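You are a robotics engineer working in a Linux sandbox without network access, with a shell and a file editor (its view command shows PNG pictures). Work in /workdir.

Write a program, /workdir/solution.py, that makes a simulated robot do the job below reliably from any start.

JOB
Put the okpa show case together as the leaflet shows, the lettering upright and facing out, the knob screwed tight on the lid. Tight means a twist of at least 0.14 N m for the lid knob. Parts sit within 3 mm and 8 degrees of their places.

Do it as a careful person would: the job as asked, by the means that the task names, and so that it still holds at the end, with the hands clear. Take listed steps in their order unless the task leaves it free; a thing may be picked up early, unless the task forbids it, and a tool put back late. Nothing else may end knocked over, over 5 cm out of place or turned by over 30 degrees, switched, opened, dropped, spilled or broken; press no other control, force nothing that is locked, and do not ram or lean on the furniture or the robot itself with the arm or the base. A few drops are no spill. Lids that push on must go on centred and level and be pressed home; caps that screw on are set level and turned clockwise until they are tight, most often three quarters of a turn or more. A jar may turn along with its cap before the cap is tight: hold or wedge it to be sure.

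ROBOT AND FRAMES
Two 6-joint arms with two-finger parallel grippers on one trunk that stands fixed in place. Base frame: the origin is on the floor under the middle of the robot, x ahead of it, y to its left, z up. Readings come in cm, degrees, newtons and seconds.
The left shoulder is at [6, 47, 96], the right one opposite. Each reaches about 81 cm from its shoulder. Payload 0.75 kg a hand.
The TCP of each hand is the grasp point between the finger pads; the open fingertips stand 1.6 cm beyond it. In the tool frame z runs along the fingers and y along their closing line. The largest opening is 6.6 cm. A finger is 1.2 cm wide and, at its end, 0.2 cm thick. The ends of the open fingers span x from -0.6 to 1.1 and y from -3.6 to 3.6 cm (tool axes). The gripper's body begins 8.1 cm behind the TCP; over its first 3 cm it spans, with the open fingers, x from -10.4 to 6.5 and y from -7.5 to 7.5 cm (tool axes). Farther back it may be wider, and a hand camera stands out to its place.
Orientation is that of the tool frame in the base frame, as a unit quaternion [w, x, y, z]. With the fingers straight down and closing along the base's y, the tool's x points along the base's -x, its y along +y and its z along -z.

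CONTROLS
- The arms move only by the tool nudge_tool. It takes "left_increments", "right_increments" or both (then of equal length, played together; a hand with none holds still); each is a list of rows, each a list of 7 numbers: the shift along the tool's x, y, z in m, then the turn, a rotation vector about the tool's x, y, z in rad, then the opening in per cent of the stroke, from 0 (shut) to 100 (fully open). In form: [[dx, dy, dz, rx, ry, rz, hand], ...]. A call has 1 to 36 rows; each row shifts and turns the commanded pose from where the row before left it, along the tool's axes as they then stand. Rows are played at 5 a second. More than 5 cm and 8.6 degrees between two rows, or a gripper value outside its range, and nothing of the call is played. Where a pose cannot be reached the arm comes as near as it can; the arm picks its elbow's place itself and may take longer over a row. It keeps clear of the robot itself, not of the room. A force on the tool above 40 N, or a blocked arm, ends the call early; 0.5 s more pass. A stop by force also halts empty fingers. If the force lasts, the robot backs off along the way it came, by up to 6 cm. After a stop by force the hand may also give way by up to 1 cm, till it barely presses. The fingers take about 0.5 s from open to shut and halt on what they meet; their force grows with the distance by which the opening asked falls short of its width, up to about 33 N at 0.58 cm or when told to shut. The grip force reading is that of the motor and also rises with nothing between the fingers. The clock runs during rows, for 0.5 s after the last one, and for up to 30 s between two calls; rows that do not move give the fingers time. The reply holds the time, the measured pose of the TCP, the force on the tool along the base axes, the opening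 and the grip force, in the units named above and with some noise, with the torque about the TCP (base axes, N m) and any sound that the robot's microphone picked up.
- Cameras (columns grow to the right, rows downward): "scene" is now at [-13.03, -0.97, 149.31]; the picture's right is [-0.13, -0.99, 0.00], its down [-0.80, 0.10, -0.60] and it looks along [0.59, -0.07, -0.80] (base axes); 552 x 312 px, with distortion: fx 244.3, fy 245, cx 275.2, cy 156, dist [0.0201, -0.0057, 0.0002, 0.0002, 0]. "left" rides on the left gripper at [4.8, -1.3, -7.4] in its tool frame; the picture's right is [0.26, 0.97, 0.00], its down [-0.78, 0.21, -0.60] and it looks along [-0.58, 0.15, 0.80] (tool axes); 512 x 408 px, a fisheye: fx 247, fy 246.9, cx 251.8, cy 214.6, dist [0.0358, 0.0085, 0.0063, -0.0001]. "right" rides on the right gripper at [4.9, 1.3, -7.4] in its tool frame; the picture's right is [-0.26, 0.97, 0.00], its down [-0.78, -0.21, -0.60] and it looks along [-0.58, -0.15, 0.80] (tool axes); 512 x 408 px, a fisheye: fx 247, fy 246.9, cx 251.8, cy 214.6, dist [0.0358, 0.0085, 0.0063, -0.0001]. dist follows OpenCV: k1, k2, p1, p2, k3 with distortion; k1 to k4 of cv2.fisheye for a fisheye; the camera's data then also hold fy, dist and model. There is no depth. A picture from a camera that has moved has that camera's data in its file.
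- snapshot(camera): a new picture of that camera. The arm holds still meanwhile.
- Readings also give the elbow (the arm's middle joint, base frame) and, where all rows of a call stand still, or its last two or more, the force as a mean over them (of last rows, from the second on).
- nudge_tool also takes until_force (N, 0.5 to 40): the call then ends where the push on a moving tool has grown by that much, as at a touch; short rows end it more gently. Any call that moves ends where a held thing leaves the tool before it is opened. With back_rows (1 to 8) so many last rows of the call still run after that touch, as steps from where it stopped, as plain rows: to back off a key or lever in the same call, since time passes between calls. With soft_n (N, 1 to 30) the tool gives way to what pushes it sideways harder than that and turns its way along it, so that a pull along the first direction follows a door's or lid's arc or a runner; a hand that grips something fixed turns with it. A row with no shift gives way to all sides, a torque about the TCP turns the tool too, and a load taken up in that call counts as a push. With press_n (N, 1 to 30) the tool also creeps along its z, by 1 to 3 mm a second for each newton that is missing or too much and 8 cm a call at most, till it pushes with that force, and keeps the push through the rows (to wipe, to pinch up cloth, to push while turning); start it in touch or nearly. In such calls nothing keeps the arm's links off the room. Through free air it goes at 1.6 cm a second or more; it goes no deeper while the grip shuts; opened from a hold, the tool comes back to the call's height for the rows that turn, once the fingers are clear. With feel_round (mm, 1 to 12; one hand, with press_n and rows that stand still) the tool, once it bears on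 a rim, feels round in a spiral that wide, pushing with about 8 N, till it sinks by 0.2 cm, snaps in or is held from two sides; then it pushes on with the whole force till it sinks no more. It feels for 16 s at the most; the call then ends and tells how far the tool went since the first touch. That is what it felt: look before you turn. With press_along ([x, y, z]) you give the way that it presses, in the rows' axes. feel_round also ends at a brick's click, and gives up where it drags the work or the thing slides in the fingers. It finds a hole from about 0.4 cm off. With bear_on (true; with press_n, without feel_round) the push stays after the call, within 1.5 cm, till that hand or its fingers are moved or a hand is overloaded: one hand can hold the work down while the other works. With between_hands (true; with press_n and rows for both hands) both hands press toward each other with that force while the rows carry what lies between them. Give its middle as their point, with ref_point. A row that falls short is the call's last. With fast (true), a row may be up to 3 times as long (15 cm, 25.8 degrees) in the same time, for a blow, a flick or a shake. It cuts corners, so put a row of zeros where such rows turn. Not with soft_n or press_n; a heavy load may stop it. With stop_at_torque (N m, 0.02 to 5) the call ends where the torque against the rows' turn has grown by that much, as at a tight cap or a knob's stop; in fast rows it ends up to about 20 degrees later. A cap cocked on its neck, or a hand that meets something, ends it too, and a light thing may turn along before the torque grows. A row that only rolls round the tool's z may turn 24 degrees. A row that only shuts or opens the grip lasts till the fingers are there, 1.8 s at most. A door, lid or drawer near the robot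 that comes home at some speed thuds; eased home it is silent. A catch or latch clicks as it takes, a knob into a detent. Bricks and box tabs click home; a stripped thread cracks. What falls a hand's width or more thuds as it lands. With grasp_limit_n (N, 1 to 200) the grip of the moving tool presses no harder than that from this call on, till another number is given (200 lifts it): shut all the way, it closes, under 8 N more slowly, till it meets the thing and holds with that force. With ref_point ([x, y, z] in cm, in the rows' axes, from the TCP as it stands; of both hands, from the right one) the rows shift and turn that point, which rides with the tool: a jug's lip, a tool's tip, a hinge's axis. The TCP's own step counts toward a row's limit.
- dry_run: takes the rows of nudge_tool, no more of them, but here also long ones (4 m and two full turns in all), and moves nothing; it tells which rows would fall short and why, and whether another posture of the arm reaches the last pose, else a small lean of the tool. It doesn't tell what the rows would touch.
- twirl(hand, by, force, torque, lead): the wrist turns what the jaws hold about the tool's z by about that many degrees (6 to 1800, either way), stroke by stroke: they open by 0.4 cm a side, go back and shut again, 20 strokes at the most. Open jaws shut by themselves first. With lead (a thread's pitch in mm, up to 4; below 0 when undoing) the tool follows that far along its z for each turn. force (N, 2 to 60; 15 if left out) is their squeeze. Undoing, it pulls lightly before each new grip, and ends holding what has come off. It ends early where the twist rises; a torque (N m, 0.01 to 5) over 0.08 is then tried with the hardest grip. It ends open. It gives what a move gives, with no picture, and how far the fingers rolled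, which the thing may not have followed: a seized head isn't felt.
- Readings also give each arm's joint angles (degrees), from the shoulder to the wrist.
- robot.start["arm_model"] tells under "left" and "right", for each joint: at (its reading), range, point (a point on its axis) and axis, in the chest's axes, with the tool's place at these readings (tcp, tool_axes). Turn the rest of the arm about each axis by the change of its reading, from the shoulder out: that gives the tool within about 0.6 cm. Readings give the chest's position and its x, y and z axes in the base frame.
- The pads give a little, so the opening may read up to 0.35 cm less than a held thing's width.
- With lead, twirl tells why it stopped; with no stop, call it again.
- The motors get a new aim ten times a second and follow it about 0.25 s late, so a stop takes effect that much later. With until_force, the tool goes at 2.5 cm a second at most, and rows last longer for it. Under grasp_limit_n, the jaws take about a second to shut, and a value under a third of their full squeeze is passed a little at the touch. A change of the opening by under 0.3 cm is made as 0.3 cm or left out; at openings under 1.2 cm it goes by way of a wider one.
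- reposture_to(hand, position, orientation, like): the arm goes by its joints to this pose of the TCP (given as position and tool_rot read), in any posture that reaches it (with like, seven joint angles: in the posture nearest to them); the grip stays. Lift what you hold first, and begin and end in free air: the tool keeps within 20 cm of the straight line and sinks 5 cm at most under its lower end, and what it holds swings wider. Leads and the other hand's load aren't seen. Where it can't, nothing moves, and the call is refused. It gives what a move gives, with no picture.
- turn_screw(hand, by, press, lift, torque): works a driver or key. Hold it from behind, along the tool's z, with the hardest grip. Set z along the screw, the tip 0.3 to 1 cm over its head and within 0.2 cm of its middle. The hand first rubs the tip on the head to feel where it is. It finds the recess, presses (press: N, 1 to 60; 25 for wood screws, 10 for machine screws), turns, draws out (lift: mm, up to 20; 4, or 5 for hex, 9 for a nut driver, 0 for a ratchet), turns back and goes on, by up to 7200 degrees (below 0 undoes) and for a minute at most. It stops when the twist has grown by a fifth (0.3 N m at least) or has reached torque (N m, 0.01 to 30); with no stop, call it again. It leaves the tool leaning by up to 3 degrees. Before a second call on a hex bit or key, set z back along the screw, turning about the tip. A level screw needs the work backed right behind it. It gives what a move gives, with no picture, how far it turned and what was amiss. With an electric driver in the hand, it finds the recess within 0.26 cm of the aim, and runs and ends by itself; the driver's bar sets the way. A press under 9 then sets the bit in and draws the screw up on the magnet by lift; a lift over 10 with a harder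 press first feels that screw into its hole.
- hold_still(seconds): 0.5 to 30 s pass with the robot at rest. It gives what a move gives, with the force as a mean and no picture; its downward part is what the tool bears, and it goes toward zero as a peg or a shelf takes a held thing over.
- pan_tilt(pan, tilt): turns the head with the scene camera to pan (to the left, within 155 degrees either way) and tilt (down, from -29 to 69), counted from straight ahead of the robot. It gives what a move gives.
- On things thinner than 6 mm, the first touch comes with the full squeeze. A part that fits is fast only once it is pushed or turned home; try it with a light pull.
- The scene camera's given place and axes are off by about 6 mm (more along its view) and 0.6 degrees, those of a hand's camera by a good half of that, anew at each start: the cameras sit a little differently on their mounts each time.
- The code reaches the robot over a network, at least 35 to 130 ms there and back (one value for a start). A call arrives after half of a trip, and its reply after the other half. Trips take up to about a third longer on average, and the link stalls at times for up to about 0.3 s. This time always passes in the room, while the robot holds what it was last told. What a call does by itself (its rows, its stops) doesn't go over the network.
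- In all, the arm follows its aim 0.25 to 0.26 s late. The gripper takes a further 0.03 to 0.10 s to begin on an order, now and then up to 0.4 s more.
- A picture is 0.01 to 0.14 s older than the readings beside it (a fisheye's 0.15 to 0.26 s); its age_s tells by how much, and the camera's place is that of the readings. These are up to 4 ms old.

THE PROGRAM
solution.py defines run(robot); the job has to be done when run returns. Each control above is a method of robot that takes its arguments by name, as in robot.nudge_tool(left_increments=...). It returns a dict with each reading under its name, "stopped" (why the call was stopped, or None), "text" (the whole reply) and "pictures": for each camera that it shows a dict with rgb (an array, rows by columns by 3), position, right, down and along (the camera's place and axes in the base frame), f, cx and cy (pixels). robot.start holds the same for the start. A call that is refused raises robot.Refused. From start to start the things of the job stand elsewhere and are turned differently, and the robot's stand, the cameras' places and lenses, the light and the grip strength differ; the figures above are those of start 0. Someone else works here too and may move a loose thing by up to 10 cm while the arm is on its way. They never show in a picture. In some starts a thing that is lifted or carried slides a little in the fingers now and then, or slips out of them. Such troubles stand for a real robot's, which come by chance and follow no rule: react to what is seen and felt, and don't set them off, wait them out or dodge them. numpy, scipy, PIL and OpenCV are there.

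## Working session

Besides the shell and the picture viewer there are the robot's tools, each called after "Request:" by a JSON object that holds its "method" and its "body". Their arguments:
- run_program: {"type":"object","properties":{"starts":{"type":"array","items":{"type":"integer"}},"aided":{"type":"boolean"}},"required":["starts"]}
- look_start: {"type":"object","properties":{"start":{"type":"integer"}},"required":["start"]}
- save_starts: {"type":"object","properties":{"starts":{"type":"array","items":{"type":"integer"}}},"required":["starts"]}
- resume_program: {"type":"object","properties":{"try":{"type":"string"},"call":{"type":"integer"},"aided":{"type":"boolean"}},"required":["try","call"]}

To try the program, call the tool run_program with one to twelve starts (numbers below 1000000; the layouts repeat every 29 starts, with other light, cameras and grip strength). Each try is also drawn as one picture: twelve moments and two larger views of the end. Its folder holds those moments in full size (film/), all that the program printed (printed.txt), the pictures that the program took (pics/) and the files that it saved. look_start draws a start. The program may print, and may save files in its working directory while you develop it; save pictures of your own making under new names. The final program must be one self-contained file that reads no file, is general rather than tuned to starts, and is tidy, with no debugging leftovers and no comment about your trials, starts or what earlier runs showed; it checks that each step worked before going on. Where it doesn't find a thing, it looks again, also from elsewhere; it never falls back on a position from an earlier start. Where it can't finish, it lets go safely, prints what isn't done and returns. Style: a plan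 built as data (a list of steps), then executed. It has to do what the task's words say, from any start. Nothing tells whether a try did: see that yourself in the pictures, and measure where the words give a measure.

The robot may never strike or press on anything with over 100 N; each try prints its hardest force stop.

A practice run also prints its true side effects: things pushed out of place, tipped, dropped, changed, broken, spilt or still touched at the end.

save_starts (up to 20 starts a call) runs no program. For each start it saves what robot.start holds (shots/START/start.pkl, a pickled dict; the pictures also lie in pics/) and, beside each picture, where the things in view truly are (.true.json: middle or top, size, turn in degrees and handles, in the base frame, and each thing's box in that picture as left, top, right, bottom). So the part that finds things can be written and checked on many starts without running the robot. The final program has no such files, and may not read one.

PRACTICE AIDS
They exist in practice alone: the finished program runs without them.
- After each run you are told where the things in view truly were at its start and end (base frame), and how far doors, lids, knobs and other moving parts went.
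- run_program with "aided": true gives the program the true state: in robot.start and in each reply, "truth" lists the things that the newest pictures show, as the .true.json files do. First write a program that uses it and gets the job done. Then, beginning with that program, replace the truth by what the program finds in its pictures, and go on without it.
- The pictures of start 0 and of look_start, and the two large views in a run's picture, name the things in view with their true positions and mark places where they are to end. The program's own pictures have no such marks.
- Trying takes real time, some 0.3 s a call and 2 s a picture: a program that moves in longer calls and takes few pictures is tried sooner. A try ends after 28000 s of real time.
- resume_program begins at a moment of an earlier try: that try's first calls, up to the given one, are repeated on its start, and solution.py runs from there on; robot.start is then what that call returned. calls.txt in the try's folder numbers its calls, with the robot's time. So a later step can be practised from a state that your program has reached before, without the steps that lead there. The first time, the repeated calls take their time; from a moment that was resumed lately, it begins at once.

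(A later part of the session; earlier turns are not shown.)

```bash
cd /workdir; python3 -c "
import json,pickle
for i in range(29):
    T={}
    L=[]
    for c in ['scene','left','right']:
        for t in json.load(open(f'shots/{i}/pics/000_{c}.true.json'))['things']:
            k=(t['name'],tuple(t['centre']))
            if k not in T: T[k]=t
    s=pickle.load(open(f'shots/{i}/start.pkl','rb'))
    print(i,'L',s['left_position'],'R',s['right_position'],'cam',s['pictures']['scene']['position'],s['head pan, tilt'])
    print('   ',' | '.join(f\"{t['name'].split()[0][:4]}{t['name'].split()[-1][:4]} {t['centre'][0]},{t['centre'][1]},{t['centre'][2]} {t.get('yaw','')}\" for t in T.values() if t['name'] in ('show case plinth','top frame','lettered pane','show case lid','lid knob')))
    print('    posts',' | '.join(f\"{t['centre'][0]},{t['centre'][1]} {t.get('yaw','')}\" for t in T.values() if t['name']=='corner post'), 'order', [ (t['name'][:4],t['centre'][0],t['yaw']) for t in T.values() if 'pane' in t['name']])
    if i==0: print({t['name']:t.get('size') for t in T.values()}); S0={t['name']:t.get('size') for t in T.values()}
    else:
        d={t['name']:t.get('size') for t in T.values() if S0.get(t['name'],0)!=t.get('size')}
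        if d: print('   diff',d)
"
```

```text
0 L [34.83, 69.19, 106.98] R [23.69, -66.8, 104.5] cam [-13.03  -0.97 149.31] [-7.2, 53.3]
    showplin 51.9,1.2,75.3 -93.0 | topfram 42.8,32.4,75.8 -93.0 | lettpane 51.7,-29.9,81.2 -83.0 | showlid 40.4,-31.3,76.8 -83.0 | lidknob 56.7,19.9,76.1 -6.0
    posts 61.4,41.8 87.0 | 61.1,35.9 -93.0 | 60.7,29.9 177.0 | 60.3,23.9 -3.0 order [('lett', 51.7, -83.0), ('shor', 55.4, -83.0), ('shor', 59.1, -83.0), ('long', 62.7, -83.0)]
{'show case plinth': [26.0, 19.0, 2.7], 'corner post': [2.0, 2.0, 15.5], 'top frame': [26.0, 19.0, 1.8], 'lettered pane': [21.8, 0.3, 12.6], 'short pane': [14.8, 0.3, 12.6], 'long plain pane': [21.8, 0.3, 12.6], 'show case lid': [22.4, 15.4, 3.8], 'lid knob': [3.4, 3.2, 2.4], 'yellow t-shirt': None}
1 L [34.92, 4.68, 99.12] R [34.72, -23.31, 104.79] cam [-12.22  -1.67 150.66] [-11.1, 43.9]
    showplin 39.5,-6.9,75.3 -180.0 | topfram 36.4,22.7,75.8 -95.0 | lettpane 46.3,-36.5,81.2 -93.0 | showlid 35.0,-35.9,76.8 -93.0 | lidknob 36.4,22.2,76.1 85.0
    posts 55.3,31.5 85.0 | 54.8,25.5 -95.0 | 54.2,19.6 175.0 | 53.7,13.6 -5.0 order [('lett', 46.3, -93.0), ('shor', 50.0, -93.0), ('shor', 53.7, -93.0), ('long', 57.4, -93.0), ('pane', 42.8, -93.0)]
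   diff {'post board': [28.0, 32.0, 2.7], 'pane board': [28.0, 32.0, 3.1], 'show case leaflet': [42.0, 19.3, 26.5]}
2 L [33.56, 70.65, 105.85] R [32.62, -13.56, 105.57] cam [-13.65  -0.49 148.56] [-3.9, 59.1]
    showplin 37.9,4.2,75.3 85.0 | topfram 39.0,34.1,75.8 -89.0 | lettpane 46.1,-25.5,81.2 -90.0 | showlid 34.7,-25.5,76.8 -90.0 | lidknob 52.9,31.9,76.1 -90.0
    posts 56.8,45.1 91.0 | 56.9,39.1 -89.0 | 57.1,33.1 -179.0 | 57.2,27.1 1.0 order [('lett', 46.1, -90.0), ('shor', 49.8, -90.0), ('shor', 53.5, -90.0), ('long', 57.2, -90.0), ('pane', 42.5, -90.0)]
   diff {'pane board': [28.0, 32.0, 3.1]}
3 L [35.28, 0.66, 99.32] R [34.29, -24.04, 108.73] cam [-1.3270e+01  4.0000e-02  1.4895e+02] [0.4, 56.0]
    showplin 45.9,-9.6,75.3 -176.0 | topfram 38.3,19.1,75.8 -85.0 | lettpane 46.2,-37.4,81.2 -94.0 | showlid 34.8,-36.5,76.8 -94.0 | lidknob 50.8,32.5,76.1 2.0
    posts 55.2,31.3 95.0 | 55.8,25.3 -85.0 | 56.3,19.3 -175.0 | 56.9,13.3 5.0 order [('lett', 46.2, -94.0), ('shor', 49.9, -94.0), ('shor', 53.6, -94.0), ('long', 57.3, -94.0), ('pane', 42.6, -94.0)]
   diff {'post board': [28.0, 32.0, 2.7], 'pane board': [28.0, 32.0, 3.1]}
4 L [32.55, 71.67, 101.48] R [39.1, -14.44, 95.92] cam [-11.8    0.87 151.22] [5.6, 40.2]
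    showplin 48.7,7.0,75.3 -105.0 | topfram 40.5,40.4,75.8 -94.0 | lettpane 51.9,-26.2,81.2 -86.0 | showlid 41.0,-23.7,76.8 86.0 | lidknob 40.5,39.9,76.1 86.0
    posts 59.1,49.7 86.0 | 58.7,43.7 -94.0 | 58.4,37.7 176.0 | 58.0,31.7 -4.0 order [('lett', 51.9, -86.0), ('shor', 55.6, -86.0), ('shor', 59.2, -86.0), ('long', 62.9, -86.0), ('pane', 48.3, -86.0)]
   diff {'pane board': [28.0, 32.0, 3.1], 'post board': [28.0, 32.0, 2.7]}
5 L [33.12, 12.46, 102.97] R [35.45, -22.03, 105.71] cam [-12.64  -2.21 150.19] [-15.3, 47.1]
    showplin 44.5,-0.8,75.3 -16.0 | topfram 40.2,30.2,75.8 -90.0 | lettpane 51.5,-30.2,81.2 -92.0 | showlid 38.5,-35.1,76.8 98.0 | lidknob 40.2,29.7,76.1 90.0
    posts 58.2,40.8 90.0 | 58.2,34.8 -90.0 | 58.3,28.8 -180.0 | 58.3,22.8 0.0 order [('lett', 51.5, -92.0), ('shor', 55.2, -92.0), ('shor', 58.9, -92.0), ('long', 62.6, -92.0), ('pane', 47.9, -92.0)]
   diff {'pane board': [28.0, 32.0, 3.1], 'post board': [28.0, 32.0, 2.7]}
6 L [27.83, 7.9, 106.98] R [36.45, -20.34, 103.99] cam [-13.34  -2.52 149.36] [-18.9, 52.9]
    showplin 55.2,-4.4,75.3 -91.0 | topfram 44.0,28.4,75.8 -89.0 | lettpane 51.1,-35.5,81.2 -90.0 | showlid 39.3,-42.5,76.8 -102.0 | lidknob 44.0,27.9,76.1 91.0
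    posts 61.8,39.2 91.0 | 61.9,33.2 -89.0 | 62.0,27.2 -179.0 | 62.1,21.2 1.0 order [('lett', 51.1, -90.0), ('shor', 54.8, -90.0), ('shor', 58.5, -90.0), ('long', 62.2, -90.0), ('pane', 47.5, -90.0)]
   diff {'pane board': [28.0, 32.0, 3.1], 'post board': [28.0, 32.0, 2.7]}
7 L [34.79, 68.95, 102.07] R [23.61, -66.78, 100.66] cam [-12.72  -1.53 149.83] [-10.9, 49.5]
    showplin 51.7,2.3,75.3 178.0 | topfram 42.5,29.7,75.8 -82.0 | lettpane 50.6,-31.1,81.2 -89.0 | showlid 40.5,-33.4,76.8 96.0 | lidknob 42.6,29.2,76.1 98.0
    posts 59.0,42.6 98.0 | 59.8,36.6 -82.0 | 60.6,30.7 -172.0 | 61.4,24.7 8.0 order [('lett', 50.6, -89.0), ('shor', 54.3, -89.0), ('shor', 58.0, -89.0), ('long', 61.7, -89.0)]
8 L [37.08, 65.63, 102.53] R [36.8, -24.76, 104.78] cam [-12.63   1.26 149.9 ] [8.9, 49.1]
    showplin 49.1,-4.5,75.3 180.0 | topfram 42.3,30.1,75.8 -105.0 | lettpane 50.7,-36.3,81.2 -93.0 | showlid 39.3,-35.7,76.8 -93.0 | lidknob 64.5,12.6,75.8 -129.0
    posts 61.0,36.7 88.0 | 60.7,30.7 -92.0 | 60.5,24.7 178.0 | 60.2,18.7 -2.0 order [('lett', 50.7, -93.0), ('shor', 54.4, -93.0), ('shor', 58.1, -93.0), ('long', 61.8, -93.0), ('pane', 47.1, -93.0)]
   diff {'pane board': [28.0, 32.0, 3.1]}
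9 L [36.41, 20.53, 99.56] R [31.77, -15.5, 106.05] cam [-13.76  -0.2  148.44] [-1.6, 60.1]
    showplin 46.5,7.9,75.3 174.0 | topfram 37.3,39.6,75.8 -90.0 | lettpane 46.8,-20.5,81.2 -88.0 | showlid 35.4,-20.9,76.8 -88.0 | lidknob 50.8,49.3,76.1 14.0
    posts 55.3,50.0 90.0 | 55.3,44.0 -90.0 | 55.3,38.0 180.0 | 55.3,32.0 0.0 order [('lett', 46.8, -88.0), ('shor', 50.5, -88.0), ('shor', 54.2, -88.0), ('long', 57.9, -88.0), ('pane', 43.2, -88.0)]
   diff {'post board': [28.0, 32.0, 2.7], 'pane board': [28.0, 32.0, 3.1], 'show case leaflet': [42.0, 19.3, 26.5]}
10 L [28.03, 7.34, 108.03] R [32.07, -14.83, 106.23] cam [-12.46   1.34 150.17] [9.2, 47.2]
    showplin 42.5,1.2,75.3 -169.0 | topfram 38.3,32.4,75.8 -88.0 | lettpane 47.0,-29.1,81.2 -83.0 | showlid 35.7,-30.5,76.8 -83.0 | lidknob 51.1,40.1,76.1 -96.0
    posts 55.9,43.5 92.0 | 56.1,37.5 -88.0 | 56.3,31.5 -178.0 | 56.5,25.5 2.0 order [('lett', 47.0, -83.0), ('shor', 50.6, -83.0), ('shor', 54.3, -83.0), ('long', 58.0, -83.0), ('pane', 43.4, -83.0)]
   diff {'pane board': [28.0, 32.0, 3.1]}
11 L [33.44, 70.8, 105.56] R [36.9, -19.46, 101.05] cam [-12.57   0.41 149.85] [3.0, 49.4]
    showplin 47.4,4.0,75.3 -89.0 | topfram 41.4,34.8,75.8 -85.0 | lettpane 50.9,-26.2,81.2 -90.0 | showlid 39.5,-26.2,76.8 -90.0 | lidknob 41.4,34.3,76.1 95.0
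    posts 58.4,46.8 95.0 | 58.9,40.8 -85.0 | 59.5,34.8 -175.0 | 60.0,28.8 5.0 order [('lett', 50.9, -90.0), ('shor', 54.6, -90.0), ('shor', 58.3, -90.0), ('long', 62.0, -90.0), ('pane', 47.3, -90.0)]
   diff {'pane board': [28.0, 32.0, 3.1]}
12 L [39.65, 60.04, 94.8] R [37.05, -44.78, 103.67] cam [-13.18  -1.59 149.27] [-12.0, 53.6]
    showplin 41.9,-12.6,75.3 -98.0 | topfram 37.2,19.6,75.8 -88.0 | lettpane 46.0,-44.5,81.2 -94.0 | showlid 34.6,-43.8,76.8 -94.0 | lidknob 58.6,6.6,76.1 2.0
    posts 54.9,30.6 92.0 | 55.0,24.6 -88.0 | 55.2,18.6 -178.0 | 55.4,12.6 2.0 order [('lett', 46.0, -94.0), ('shor', 49.7, -94.0), ('shor', 53.4, -94.0), ('long', 57.1, -94.0), ('pane', 42.4, -94.0)]
   diff {'pane board': [28.0, 32.0, 3.1]}
13 L [27.42, 9.33, 107.63] R [32.36, -14.09, 102.61] cam [-13.04   0.17 149.22] [1.3, 54.0]
    showplin 47.4,4.2,75.3 81.0 | topfram 36.4,35.4,75.8 -90.0 | lettpane 46.7,-30.8,81.2 -96.0 | showlid 35.3,-29.7,76.8 -96.0 | lidknob 36.4,34.9,76.1 90.0
    posts 54.3,46.0 90.0 | 54.4,40.0 -90.0 | 54.4,34.0 -180.0 | 54.4,28.0 0.0 order [('lett', 46.7, -96.0), ('shor', 50.4, -96.0), ('shor', 54.1, -96.0), ('long', 57.7, -96.0), ('pane', 43.1, -96.0)]
   diff {'pane board': [28.0, 32.0, 3.1]}
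14 L [32.2, 71.99, 102.2] R [33.65, -10.49, 99.98] cam [-12.15  -0.27 150.51] [-1.8, 44.9]
    showplin 44.7,8.1,75.3 0.0 | topfram 42.3,35.1,75.8 -91.0 | lettpane 51.2,-23.7,81.2 -84.0 | showlid 38.3,-27.2,76.8 81.0 | lidknob 55.1,30.2,76.1 -90.0
    posts 60.6,45.2 89.0 | 60.4,39.2 -91.0 | 60.3,33.2 179.0 | 60.2,27.2 -1.0 order [('lett', 51.2, -84.0), ('shor', 54.9, -84.0), ('shor', 58.6, -84.0), ('long', 62.3, -84.0), ('pane', 47.6, -84.0)]
   diff {'pane board': [28.0, 32.0, 3.1]}
15 L [38.12, 63.76, 103.13] R [32.26, -26.67, 108.34] cam [-12.51   0.85 149.99] [6.0, 48.4]
    showplin 40.3,-6.7,75.3 -16.0 | topfram 37.6,26.4,75.8 -92.0 | lettpane 46.7,-38.3,81.2 -91.0 | showlid 35.3,-38.1,76.8 -91.0 | lidknob 55.4,10.8,75.8 -89.0
    posts 55.9,36.3 88.0 | 55.7,30.3 -92.0 | 55.5,24.3 178.0 | 55.4,18.3 -2.0 order [('lett', 46.7, -91.0), ('shor', 50.4, -91.0), ('shor', 54.1, -91.0), ('long', 57.8, -91.0), ('pane', 43.1, -91.0)]
   diff {'pane board': [28.0, 32.0, 3.1]}
16 L [41.62, 76.94, 94.4] R [36.12, -20.98, 103.76] cam [-12.08   0.94 150.7 ] [6.3, 43.6]
    showplin 40.5,2.4,75.3 14.0 | topfram 37.7,34.7,75.8 -88.0 | lettpane 46.1,-25.5,81.2 -90.0 | showlid 34.7,-25.5,76.8 -90.0 | lidknob 56.4,22.0,76.1 31.0
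    posts 55.3,45.9 92.0 | 55.5,39.9 -88.0 | 55.8,33.9 -178.0 | 56.0,27.9 2.0 order [('lett', 46.1, -90.0), ('shor', 49.8, -90.0), ('shor', 53.5, -90.0), ('long', 57.2, -90.0), ('pane', 42.5, -90.0)]
   diff {'pane board': [28.0, 32.0, 3.1]}
17 L [33.29, 70.66, 98.39] R [26.88, -10.52, 106.0] cam [-11.92   0.74 150.97] [4.8, 41.8]
    showplin 46.4,4.5,75.3 19.0 | topfram 44.0,38.4,75.8 -92.0 | lettpane 51.0,-27.7,81.2 -84.0 | showlid 39.7,-28.9,76.8 -84.0 | lidknob 60.6,22.7,75.7 147.0
    posts 62.3,48.2 88.0 | 62.1,42.2 -92.0 | 61.9,36.2 178.0 | 61.7,30.2 -2.0 order [('lett', 51.0, -84.0), ('shor', 54.7, -84.0), ('shor', 58.4, -84.0), ('long', 62.0, -84.0), ('pane', 47.4, -84.0)]
   diff {'pane board': [28.0, 32.0, 3.1], 'post board': [28.0, 32.0, 2.7]}
18 L [37.96, 64.02, 102.82] R [25.09, -77.25, 99.66] cam [-13.12  -1.93 149.41] [-14.3, 52.6]
    showplin 49.2,-6.7,75.3 -177.0 | topfram 42.4,22.1,75.8 -91.0 | lettpane 51.3,-38.8,81.2 -100.0 | showlid 38.9,-37.9,76.8 77.0 | lidknob 55.0,11.7,76.1 82.0
    posts 60.5,32.4 89.0 | 60.4,26.4 -91.0 | 60.4,20.4 179.0 | 60.3,14.4 -1.0 order [('lett', 51.3, -100.0), ('shor', 54.9, -100.0), ('shor', 58.6, -100.0), ('long', 62.2, -100.0)]
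19 L [39.28, 13.91, 95.87] R [39.84, -27.58, 100.92] cam [-12.74   1.57 149.81] [11.2, 49.7]
    showplin 45.2,0.1,75.3 170.0 | topfram 43.2,34.7,75.8 -92.0 | lettpane 51.4,-29.7,81.2 -91.0 | showlid 40.4,-26.9,76.8 82.0 | lidknob 55.2,21.4,76.1 178.0
    posts 61.5,44.7 88.0 | 61.3,38.7 -92.0 | 61.1,32.7 178.0 | 60.9,26.7 -2.0 order [('lett', 51.4, -91.0), ('shor', 55.1, -91.0), ('shor', 58.8, -91.0), ('long', 62.5, -91.0), ('pane', 47.8, -91.0)]
   diff {'pane board': [28.0, 32.0, 3.1], 'post board': [28.0, 32.0, 2.7]}
20 L [34.79, 68.76, 95.85] R [36.03, -21.01, 99.65] cam [-13.21   1.68 149.23] [12.6, 53.9]
    showplin 44.6,1.2,75.3 22.0 | topfram 40.8,31.2,75.8 -87.0 | lettpane 50.8,-29.9,81.2 -88.0 | showlid 38.5,-26.9,76.8 101.0 | lidknob 40.8,30.7,76.1 93.0
    posts 58.3,42.6 93.0 | 58.6,36.6 -87.0 | 58.9,30.6 -177.0 | 59.2,24.6 3.0 order [('lett', 50.8, -88.0), ('shor', 54.5, -88.0), ('shor', 58.2, -88.0), ('long', 61.9, -88.0), ('pane', 47.2, -88.0)]
   diff {'pane board': [28.0, 32.0, 3.1], 'post board': [28.0, 32.0, 2.7]}
21 L [33.59, 11.1, 101.13] R [37.16, -27.71, 98.38] cam [-13.11  -1.13 149.23] [-8.5, 53.9]
    showplin 50.2,-1.8,75.3 -164.0 | topfram 42.9,27.4,75.8 -86.0 | lettpane 51.1,-31.7,81.2 -90.0 | showlid 37.8,-36.1,76.8 80.0 | lidknob 42.9,26.9,76.1 94.0
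    posts 60.2,39.0 94.0 | 60.6,33.0 -86.0 | 60.9,27.0 -176.0 | 61.3,21.0 4.0 order [('lett', 51.1, -90.0), ('shor', 54.8, -90.0), ('shor', 58.5, -90.0), ('long', 62.2, -90.0), ('pane', 47.5, -90.0)]
   diff {'pane board': [28.0, 32.0, 3.1], 'post board': [28.0, 32.0, 2.7]}
22 L [35.04, 3.97, 99.92] R [40.17, -34.09, 108.89] cam [-12.07  -0.18 150.64] [-1.2, 44.0]
    showplin 45.0,-8.6,75.3 163.0 | topfram 43.7,26.7,75.8 -88.0 | lettpane 51.0,-40.9,81.2 -80.0 | showlid 41.3,-43.6,76.8 98.0 | lidknob 56.7,27.2,76.1 -74.0
    posts 61.4,37.7 92.0 | 61.5,31.7 -88.0 | 61.7,25.7 -178.0 | 61.9,19.7 2.0 order [('lett', 51.0, -80.0), ('shor', 54.7, -80.0), ('shor', 58.3, -80.0), ('long', 61.9, -80.0), ('pane', 47.5, -80.0)]
   diff {'pane board': [28.0, 32.0, 3.1], 'post board': [28.0, 32.0, 2.7]}
23 L [28.21, 6.47, 107.98] R [33.99, -24.33, 107.31] cam [-13.94  -1.52 148.41] [-12.6, 60.3]
    showplin 44.6,-7.4,75.3 -178.0 | topfram 38.3,24.7,75.8 -86.0 | lettpane 46.8,-33.7,81.2 -87.0 | showlid 37.9,-40.7,76.8 -87.0 | lidknob 38.4,24.2,76.1 94.0
    posts 55.6,36.5 94.0 | 56.0,30.5 -86.0 | 56.4,24.5 -176.0 | 56.8,18.5 4.0 order [('lett', 46.8, -87.0), ('shor', 50.5, -87.0), ('shor', 54.2, -87.0), ('long', 57.9, -87.0), ('pane', 43.2, -87.0)]
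   diff {'pane board': [28.0, 32.0, 3.1], 'post board': [28.0, 32.0, 2.7]}
24 L [34.53, 7.41, 102.99] R [32.0, -14.96, 102.54] cam [-13.26   0.35 148.98] [2.7, 55.8]
    showplin 43.7,1.7,75.3 -176.0 | topfram 37.9,31.2,75.8 -85.0 | lettpane 46.2,-29.5,81.2 -97.0 | showlid 34.8,-28.1,76.8 -97.0 | lidknob 52.2,24.7,76.1 -2.0
    posts 55.0,43.1 95.0 | 55.5,37.1 -85.0 | 55.9,31.1 -175.0 | 56.4,25.2 5.0 order [('lett', 46.2, -97.0), ('shor', 49.8, -97.0), ('shor', 53.5, -97.0), ('long', 57.2, -97.0), ('pane', 42.6, -97.0)]
   diff {'pane board': [28.0, 32.0, 3.1], 'post board': [28.0, 32.0, 2.7]}
25 L [36.31, 67.03, 107.04] R [36.91, -19.48, 101.13] cam [-14.18  -1.47 148.19] [-12.7, 62.2]
    showplin 47.2,-2.8,75.3 -87.0 | topfram 39.2,30.9,75.8 -92.0 | lettpane 46.2,-33.1,81.2 -85.0 | showlid 34.8,-34.0,76.8 -85.0 | lidknob 39.2,30.4,76.1 88.0
    posts 57.6,40.7 88.0 | 57.4,34.7 -92.0 | 57.1,28.7 178.0 | 56.9,22.7 -2.0 order [('lett', 46.2, -85.0), ('shor', 49.9, -85.0), ('shor', 53.5, -85.0), ('long', 57.2, -85.0), ('pane', 42.6, -85.0)]
   diff {'pane board': [28.0, 32.0, 3.1]}
26 L [31.73, 72.58, 101.25] R [32.67, -13.38, 101.77] cam [-13.16  -0.88 149.13] [-6.7, 54.6]
    showplin 50.5,9.4,75.3 -103.0 | topfram 44.2,40.3,75.8 -91.0 | lettpane 51.8,-24.8,81.2 -81.0 | showlid 40.5,-26.6,76.8 -81.0 | lidknob 44.2,39.8,76.1 89.0
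    posts 62.3,50.6 89.0 | 62.2,44.6 -91.0 | 62.2,38.6 179.0 | 62.1,32.6 -1.0 order [('lett', 51.8, -81.0), ('shor', 55.5, -81.0), ('shor', 59.1, -81.0), ('long', 62.8, -81.0), ('pane', 48.2, -81.0)]
   diff {'pane board': [28.0, 32.0, 3.1]}
27 L [33.38, 11.77, 104.61] R [35.91, -21.28, 101.48] cam [-12.59  -0.26 149.82] [-1.9, 49.6]
    showplin 49.7,-0.4,75.3 -23.0 | topfram 41.4,30.4,75.8 -89.0 | lettpane 50.7,-32.5,81.2 -83.0 | showlid 39.4,-33.9,76.8 -83.0 | lidknob 41.4,29.9,76.1 91.0
    posts 59.3,41.2 91.0 | 59.3,35.2 -89.0 | 59.4,29.2 -179.0 | 59.5,23.2 1.0 order [('lett', 50.7, -83.0), ('shor', 54.3, -83.0), ('shor', 58.0, -83.0), ('long', 61.7, -83.0), ('pane', 47.1, -83.0)]
   diff {'pane board': [28.0, 32.0, 3.1], 'post board': [28.0, 32.0, 2.7]}
28 L [34.34, 8.28, 103.27] R [40.67, -34.51, 108.71] cam [-12.66   0.39 149.73] [2.8, 50.3]
    showplin 43.6,-4.2,75.3 14.0 | topfram 38.2,24.9,75.8 -85.0 | lettpane 46.6,-36.6,81.2 -91.0 | showlid 33.9,-43.2,76.8 86.0 | lidknob 54.7,12.8,76.1 -23.0
    posts 55.2,36.9 95.0 | 55.7,30.9 -85.0 | 56.2,24.9 -175.0 | 56.7,18.9 5.0 order [('lett', 46.6, -91.0), ('shor', 50.3, -91.0), ('shor', 54.0, -91.0), ('long', 57.7, -91.0), ('pane', 43.0, -91.0)]
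   diff {'pane board': [28.0, 32.0, 3.1], 'post board': [28.0, 32.0, 2.7]}
```

```bash
mkdir -p /workdir/dev && cd /workdir && cat > dev/x_base.py <<'EOF'
import numpy as np, pickle, time
from scipy.spatial.transform import Rotation as Rot
def q2R(q): return Rot.from_quat([q[1],q[2],q[3],q[0]]).as_matrix()
def R2q(R):
    x,y,z,w=Rot.from_matrix(R).as_quat(); return [float(w),float(x),float(y),float(z)]
def Rz(d): return Rot.from_euler('z',d,degrees=True).as_matrix()
def Ry(d): return Rot.from_euler('y',d,degrees=True).as_matrix()
def Rx(d): return Rot.from_euler('x',d,degrees=True).as_matrix()
DOWN=np.diag([-1.,1,-1])
class Arm:
    def __init__(s,robot,h):
        s.r=robot;s.h=h;s.read(robot.start);s.cp=s.p.copy();s.cR=s.R.copy();s.g=100
    def read(s,o):
        s.o=o;s.p=np.array(o[s.h+'_position']);s.R=q2R(o[s.h+'_tool_rot'])
    def rows(s,p,R,step=3.,ang=7.):
        p=np.array(p,float)
        rv=Rot.from_matrix(s.cR.T@R).as_rotvec()
        n=int(max(1,np.ceil(np.linalg.norm(p-s.cp)/step),np.ceil(np.degrees(np.linalg.norm(rv))/ang)))
        d=(p-s.cp)/n;dR=Rot.from_rotvec(rv/n).as_matrix();out=[];Rc=s.cR.copy()
        for i in range(n):
            out.append([*map(float,Rc.T@d/100),*map(float,rv/n),float(s.g)]);Rc=Rc@dR
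        s.cp=p;s.cR=R.copy();return out
    def go(s,p,R,g=None,step=3.,**k):
        if g is not None:s.g=g
        rows=s.rows(p,R,step)
        for i in range(0,len(rows),36):
            o=s.r.nudge_tool(**{s.h+'_increments':rows[i:i+36]},**k);s.read(o)
        print(s.h,'cmd',np.round(s.cp,2),'got',s.p,'rot err',np.round(np.degrees(Rot.from_matrix(s.R@s.cR.T).as_rotvec()),2),o['stopped'],'t',o['t'],'F',o[s.h+'_contact_force'],'pics',list(o.get('pictures',{})))
        return o
LOG=[]
def snap(robot,cam,tag,*arms):
    o=robot.snapshot(camera=cam)
    LOG.append(dict(tag=tag,cam=cam,o=o))
    pickle.dump(LOG,open('log.pkl','wb'))
    return o
EOF
cat > dev/x1.py <<'EOF'
def run(robot):
    L=Arm(robot,'left');R=Arm(robot,'right')
    print(robot.start.get('truth'))
    o=L.go([38,33,105],DOWN)
    print(o['text']); print(o.keys())
    o=snap(robot,'left','a'); print(o['text']); print(o.keys())
    L.go([45,10,100],DOWN); snap(robot,'left','b')
    L.go([56,8,93],Ry(-30)@DOWN); snap(robot,'left','leaf')
    L.go([60,8,93],Ry(-30)@DOWN); snap(robot,'left','leaf')
    L.go([60,-6,93],Ry(-30)@DOWN); snap(robot,'left','leaf')
    L.go([61,-6,85],Ry(-30)@DOWN); snap(robot,'left','leaf')
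    L.go([61,8,85],Ry(-30)@DOWN); snap(robot,'left','leaf')
    L.go([50,8,90],DOWN); snap(robot,'left','plinth')
    L.go([45,11,82],DOWN); snap(robot,'left','plinth')
    L.go([45,11,100],DOWN)
    L.go([60.5,27,97],DOWN); snap(robot,'left','posts')
    L.go([60.3,23.9,93],DOWN); snap(robot,'left','posts')
    L.go([60.7,29.9,93],DOWN); snap(robot,'left','posts')
    L.go([61.1,35.9,93],DOWN); snap(robot,'left','posts')
    L.go([61.4,41.8,93],DOWN); snap(robot,'left','posts')
    L.go([45,30,95],DOWN); snap(robot,'left','posts')
    L.go([49,22,84],DOWN); snap(robot,'left','knob')
    L.go([40,32,100],DOWN); snap(robot,'left','frame')
    R.go([38,-30,102],DOWN); snap(robot,'right','panes')
    R.go([51,-30,93],DOWN); snap(robot,'right','panes')
    R.go([40,-30,93],DOWN); snap(robot,'right','lid')
    R.go([40,-31,82],DOWN); snap(robot,'right','lid')
    R.go([40,-31,100],DOWN)
    R.go([56,-36,95],Rz(90)@DOWN);snap(robot,'right','panes')
    snap(robot,'scene','s')
EOF
cat dev/x_base.py dev/x1.py > solution.py
```

```text
(no output)
```

Request:
{"method": "run_program", "body": {"starts": [0], "aided": true}}

```text
start 0: the program ran to its end; ended at 47 s after 47 calls; force stops 0; side effects: none; picture: runs/004_start0/film.png
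truly, at the start (base frame, cm): show case plinth middle [51.9, 1.2, 75.3], turned -93.0 degrees; corner post middle [61.4, 41.8, 82.6], turned 87.0 degrees; corner post middle [61.1, 35.9, 82.6], turned -93.0 degrees; corner post middle [60.7, 29.9, 82.6], turned 177.0 degrees; corner post middle [60.3, 23.9, 82.6], turned -3.0 degrees; top frame middle [42.8, 32.4, 75.8], turned -93.0 degrees; lettered pane middle [51.7, -29.9, 81.2], turned -83.0 degrees; short pane middle [55.4, -29.5, 81.2], turned -83.0 degrees; short pane middle [59.1, -29.0, 81.2], turned -83.0 degrees; long plain pane middle [62.7, -28.6, 81.2], turned -83.0 degrees; show case lid middle [40.4, -31.3, 76.8], turned -83.0 degrees; lid knob middle [56.7, 19.9, 76.1], turned -6.0 degrees; yellow t-shirt middle [65.0, 59.4, 77.5], its own corners (two of the hem, then the upper outer ends) [[64.5, 51.3, 74.2], [62.7, 58.9, 74.1], [74.8, 61.0, 74.1], [57.7, 53.3, 74.3]], the middle of its top edge [70.3, 68.6, 74.2], 17% lying open
truly, at the end (base frame, cm): show case plinth middle [51.9, 1.2, 75.3], turned -93.0 degrees; corner post middle [60.9, 44.6, 82.6], turned 90.0 degrees; corner post middle [60.8, 38.7, 82.6], turned -90.0 degrees; corner post middle [60.8, 32.7, 82.6], turned -180.0 degrees; corner post middle [60.9, 26.7, 82.6], turned 0.0 degrees; top frame middle [42.8, 34.1, 75.8], turned -90.0 degrees; lettered pane middle [51.7, -29.9, 81.2], turned -83.0 degrees; short pane middle [55.4, -29.5, 81.2], turned -83.0 degrees; short pane middle [59.1, -29.0, 81.2], turned -83.0 degrees; long plain pane middle [62.7, -28.6, 81.2], turned -83.0 degrees; show case lid middle [40.4, -31.3, 76.8], turned -83.0 degrees; lid knob middle [57.4, 22.4, 76.1], turned -3.0 degrees; pane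 board middle [48.1, -30.3, 75.5], turned -83.0 degrees; post board middle [48.3, 34.2, 75.3], turned -90.0 degrees; yellow t-shirt middle [65.0, 59.4, 77.5], its own corners (two of the hem, then the upper outer ends) [[64.5, 51.3, 74.2], [62.7, 58.9, 74.1], [74.8, 61.0, 74.1], [57.7, 53.3, 74.3]], the middle of its top edge [70.3, 68.6, 74.2], 17% lying open
err [1.78 0.68 0.  ] None t 7.9 F [-2.2, 3.0, 0.6] pics []
left cmd [60.  8. 93.] got [59.96  8.24 91.99] rot err [1.53 0.2  0.05] None t 9.2 F [-3.2, 3.1, -0.1] pics []
left cmd [60. -6. 93.] got [59.94  8.23 91.73] rot err [1.69 0.57 0.33] None t 10.4 F [-2.3, 2.1, 0.1] pics []
left cmd [61. -6. 85.] got [60.83  7.99 84.23] rot err [ 1.26  0.2  -0.26] None t 11.8 F [1.5, -0.7, 1.2] pics []
left cmd [61.  8. 85.] got [60.21 20.92 83.15] rot err [ 1.46  1.04 -1.03] None t 13.6 F [4.6, -4.9, -0.8] pics []
left cmd [50.  8. 90.] got [49.7  22.7  87.89] rot err [2.41 1.37 0.23] None t 15.4 F [0.8, 0.2, -2.2] pics []
left cmd [45. 11. 82.] got [44.72 25.37 80.8 ] rot err [ 1.83  0.8  -0.11] None t 16.9 F [4.1, -1.5, -1.5] pics []
left cmd [ 45.  11. 100.] got [44.88 25.39 98.12] rot err [2.29 1.26 0.46] None t 18.9 F [0.6, 0.0, -2.3] pics []
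left cmd [60.5 27.  97. ] got [60.19 40.94 96.34] rot err [1.15 0.57 0.34] None t 21.1 F [-7.1, 0.0, -1.3] pics []
left cmd [60.3 23.9 93. ] got [60.41 38.08 92.95] rot err [ 0.92 -0.23 -0.23] None t 22.3 F [0.7, -0.3, 1.2] pics []
left cmd [60.7 29.9 93. ] got [60.51 42.69 91.9 ] rot err [ 0.57  0.92 -1.03] None t 23.6 F [7.4, -4.1, 1.4] pics []
left cmd [61.1 35.9 93. ] got [60.64 50.38 92.64] rot err [0.69 0.46 0.57] None t 25.0 F [-6.8, 0.7, -0.1] pics []
left cmd [61.4 41.8 93. ] got [60.99 56.12 92.49] rot err [0.57 0.57 0.46] None t 26.1 F [-7.8, -0.9, -0.9] pics []
left cmd [45. 30. 95.] got [45.26 44.16 94.28] rot err [ 0.8   0.57 -0.11] None t 28.3 F [2.8, -0.6, 0.5] pics []
left cmd [49. 22. 84.] got [48.61 36.5  83.66] rot err [1.03 0.46 0.  ] None t 30.1 F [-3.8, 1.3, 0.8] pics []
left cmd [ 40.  32. 100.] got [40.02 45.85 99.54] rot err [0.92 0.23 0.11] None t 32.3 F [2.6, -0.9, 0.8] pics []
right cmd [ 38. -30. 102.] got [ 37.66 -30.47 101.31] rot err [-1.03  0.46  0.  ] None t 35.8 F [-2.4, -1.6, -1.1] pics []
right cmd [ 51. -30.  93.] got [ 50.47 -30.12  92.52] rot err [-1.15  0.57  0.  ] None t 37.8 F [-3.9, -1.1, -0.6] pics []
right cmd [ 40. -30.  93.] got [ 40.23 -30.24  92.17] rot err [-1.38  0.57  0.11] None t 39.3 F [3.8, 0.8, -0.6] pics []
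right cmd [ 40. -31.  82.] got [ 40.2  -31.43  82.01] rot err [-0.92 -0.46  0.  ] None t 41.1 F [0.4, 0.3, 0.1] pics []
right cmd [ 40. -31. 100.] got [ 40.05 -31.58  98.85] rot err [-1.83  1.15 -0.34] None t 43.1 F [0.4, 0.2, -2.1] pics []
right cmd [ 56. -36.  95.] got [ 55.71 -36.17  94.72] rot err [-1.3   0.49 -0.16] None t 46.3 F [-4.8, -1.5, -1.1] pics []
```

```bash
cd /workdir; ls runs/004_start0 runs/004_start0/pics | head -100; head -c 5000 runs/004_start0/printed.txt | tail -c 3200; cat runs/004_start0/calls.txt | head
```

```text
runs/004_start0:
calls.txt
film
film.png
log.pkl
pics
printed.txt
solution.py

runs/004_start0/pics:
000_left.json
000_left.png
000_right.json
000_right.png
000_scene.json
000_scene.png
002_left.json
002_left.png
005_left.json
005_left.png
007_left.json
007_left.png
009_left.json
009_left.png
011_left.json
011_left.png
014_left.json
014_left.png
016_left.json
016_left.png
018_left.json
018_left.png
021_left.json
021_left.png
024_left.json
024_left.png
027_left.json
027_left.png
029_left.json
029_left.png
031_left.json
031_left.png
033_left.json
033_left.png
036_left.json
036_left.png
038_left.json
038_left.png
040_left.json
040_left.png
043_right.json
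043_right.png
045_right.json
045_right.png
047_right.json
047_right.png
050_right.json
050_right.png
054_right.json
054_right.png
055_scene.json
055_scene.png
: [[64.5, 51.3, 74.2], [62.7, 58.9, 74.1], [74.8, 61.0, 74.1], [57.7, 53.3, 74.3]], 'lies_open': 0.17, 'neck': [70.3, 68.6, 74.2]}]
left cmd [ 38.  33. 105.] got [ 37.84  33.31 104.52] rot err [ 1.03  0.57 -0.11] None t 3.2 F [-3.0, 1.3, -1.4] pics []
t: 3.2
left_position: [37.84, 33.31, 104.52]
left_tool_rot: [-0.005, 0.001, 1.0, 0.009]
left_contact_force: [-3.0, 1.3, -1.4]
left_ft_torque: [0.01, 0.04, -0.05]
left_opening: 6.61
left_gripper_force: 0.0
left_joint angles: [23.7, -1.7, 0.0, 94.9, -0.7, 87.8, 23.5]
left_elbow: [10.61, 45.0, 126.21]
right_position: [23.69, -66.8, 104.5]
right_tool_rot: [-0.008, 0.0, 1.0, 0.007]
right_contact_force: [-0.5, 0.2, 0.7]
right_ft_torque: [0.0, 0.0, 0.03]
right_opening: 6.61
right_gripper_force: 0.0
right_joint angles: [-48.1, -16.8, 0.0, 110.6, -0.2, 87.4, -48.1]
right_elbow: [4.01, -44.82, 126.39]
left joints allow a turn about the tool's z of: [200.0, -150.0]
chest position: [0.02, -0.01, 95.98]
chest axes: [[1.0, 0.0, 0.0], [0.0, 1.0, 0.0], [0.0, 0.0, 1.0]]
head pan, tilt: [-7.2, 53.3]
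dict_keys(['stopped', 'text', 't', 'left_position', 'left_tool_rot', 'left_contact_force', 'left_ft_torque', 'left_opening', 'left_gripper_force', 'left_joint angles', 'left_elbow', 'right_position', 'right_tool_rot', 'right_contact_force', 'right_ft_torque', 'right_opening', 'right_gripper_force', 'right_joint angles', 'right_elbow', "left joints allow a turn about the tool's z of", 'chest position', 'chest axes', 'head pan, tilt', 'truth', 'pictures'])
taken
dict_keys(['stopped', 'text', 'taken', 'truth', 'pictures'])
left cmd [ 45.  10. 100.] got [44.89 10.15 99.12] rot err [ 1.72  0.34 -0.23] None t 5.8 F [-3.6, 5.0, -1.9] pics []
left cmd [56.  8. 93.] got [56.13  8.51 91.86] rot err [1.78 0.68 0.  ] None t 7.9 F [-2.2, 3.0, 0.6] pics []
left cmd [60.  8. 93.] got [59.96  8.24 91.99] rot err [1.53 0.2  0.05] None t 9.2 F [-3.2, 3.1, -0.1] pics []
left cmd [60. -6. 93.] got [59.94  8.23 91.73] rot err [1.69 0.57 0.33] None t 10.4 F [-2.3, 2.1, 0.1] pics []
left cmd [61. -6. 85.] got [60.83  7.99 84.23] rot err [ 1.26  0.2  -0.26] None t 11.8 F [1.5, -0.7, 1.2] pics []
left cmd [61.  8. 85.] got [60.21 20.92 83.15] rot err [ 1.46  1.04 -1.03] None t 13.6 F [4.6, -4.9, -0.8] pics []
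left cmd [50.  8. 90.] got [49.7  22.7  87.89] rot err [2.41 1.37 0.23] None t 15.4 F [0.8, 0.2, -2.2] pics []
left cmd [45. 11. 82.] got [44.72 25.37 80.8 ] rot err [ 1.83  0.8  -0.11] None t 16.9 F [4.1, -1.5, -1.5] pics []
left cmd [ 45.  11. 100.] got [44.88 25.39 98.12] rot err [2.29 1.26 0.46] None t 18.9 F [0.6, 0.0, -2.3] pics []
left cmd [60.5 27.  97. ] got [60.19 40.94 96.34] rot err [1.15 0.57 0.34] None t 21.1 F [-7.1, 0.0, -1.3] pics []
left cmd [60.3 23.9 93. ] got [60.41 38.08 92.95] rot err [ 0.92 -0.23 -0.23] None t 22.3 F [0.7, -0.3, 1.2] pics []
left cmd [60.7 29.9 93. ] got [60.51 42.69 91.9 ] rot err [ 0.57  0.92 -1.03] None t 23.6 F [7.4, -4.1, 1.4] pics []
left cmd [61.1 35.9 93. ] got [60.64 50.38 92.64] rot err [0.69 0.46 0.57] None t 25.0 F [-6.8, 0.7, -0.1] pics []
left cmd [61.4 41.8 93. ] got [60.99 56.12 92.49] rot err [0.57 0.57 0.46] None t 26.1 F [-7.8, -0.9, -0.9] pics []
left cmd [45. 30. 95.] got [45.1 3.2 s nudge_tool
2 3.3 s snapshot
3 5.8 s nudge_tool
4 5.9 s snapshot
5 7.9 s nudge_tool
6 8.2 s snapshot
7 9.2 s nudge_tool
8 9.3 s snapshot
9 10.4 s nudge_tool
10 10.5 s snapshot
```

View /workdir/runs/004_start0/film.png

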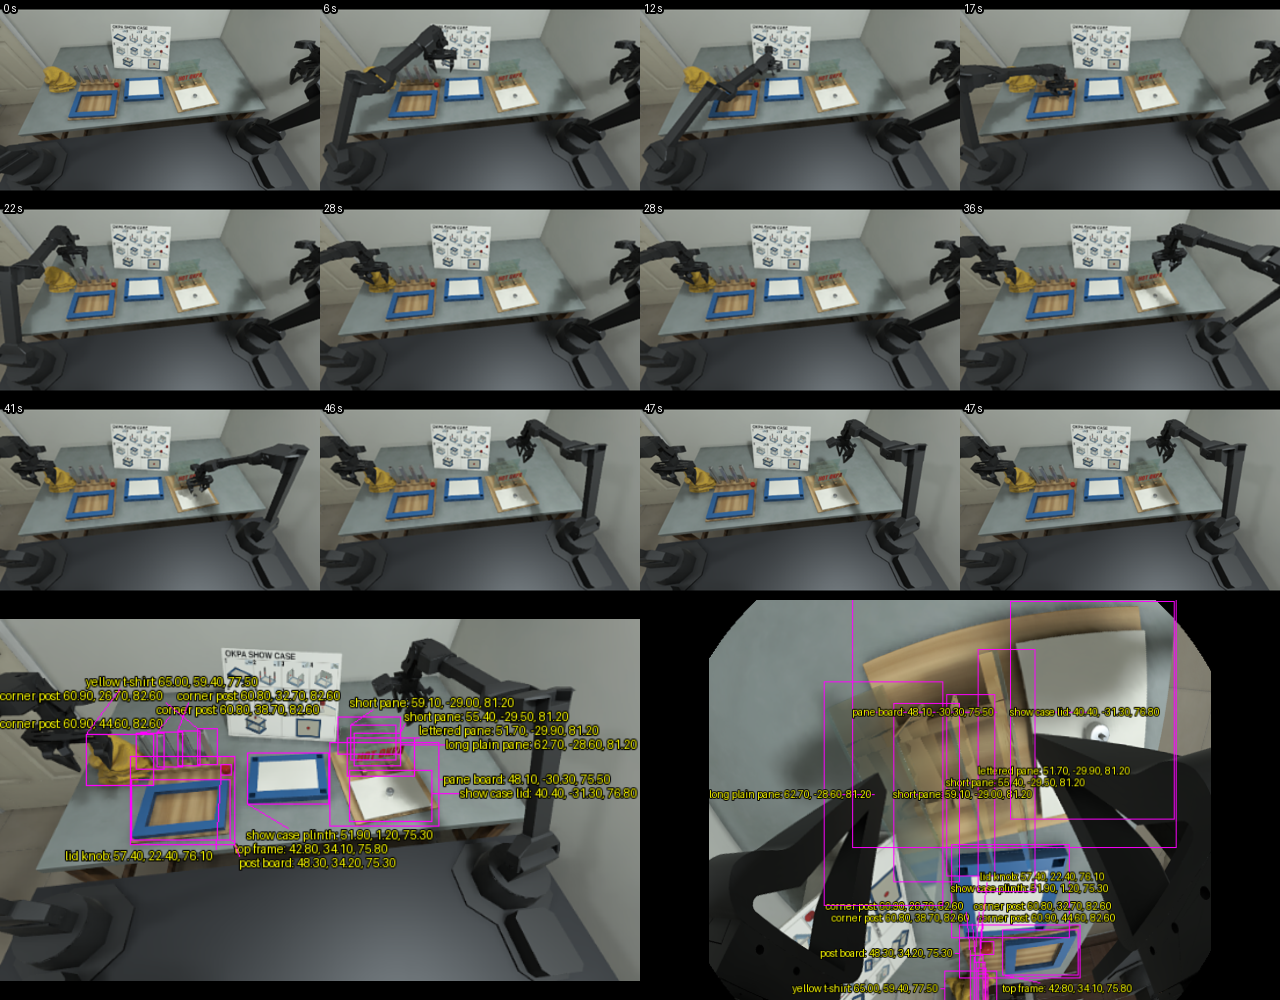

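```bash
cd /workdir; cat > dev/sheet.py <<'EOF'
import sys
from PIL import Image, ImageDraw
def sheet(files,out,cols=3,scale=1,rot=False):
    ims=[Image.open(f).convert('RGB') if isinstance(f,str) else Image.fromarray(f) for f in files]
    w=max(i.width for i in ims);h=max(i.height for i in ims)
    w=int(w*scale);h=int(h*scale)
    W=Image.new('RGB',(w*cols,h*((len(ims)+cols-1)//cols)))
    for j,im in enumerate(ims):
        if rot: im=im.rotate(180)
        im=im.resize((int(im.width*scale),int(im.height*scale)),Image.LANCZOS)
        if isinstance(files[j],str): ImageDraw.Draw(im).text((3,3),files[j].split('/')[-1],fill=(255,255,0))
        W.paste(im,((j%cols)*w,(j//cols)*h))
    W.save(out)
if __name__=='__main__':
    out=sys.argv[1];cols=int(sys.argv[2]);scale=float(sys.argv[3]);rot=int(sys.argv[4])
    sheet(sys.argv[5:],out,cols,scale,rot)
EOF
P=runs/004_start0/pics; python3 dev/sheet.py pics/a.png 2 1.8 1 $P/007_left.png $P/009_left.png $P/014_left.png $P/016_left.png; python3 dev/sheet.py pics/b.png 3 1.2 1 $P/002_left.png $P/005_left.png $P/018_left.png $P/021_left.png $P/024_left.png $P/027_left.png  $P/029_left.png $P/038_left.png $P/036_left.png; python3 dev/sheet.py pics/c.png 3 1.2 1 $P/04[3-9]_right.png $P/05*_right.png
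```

```text
(no output)
```

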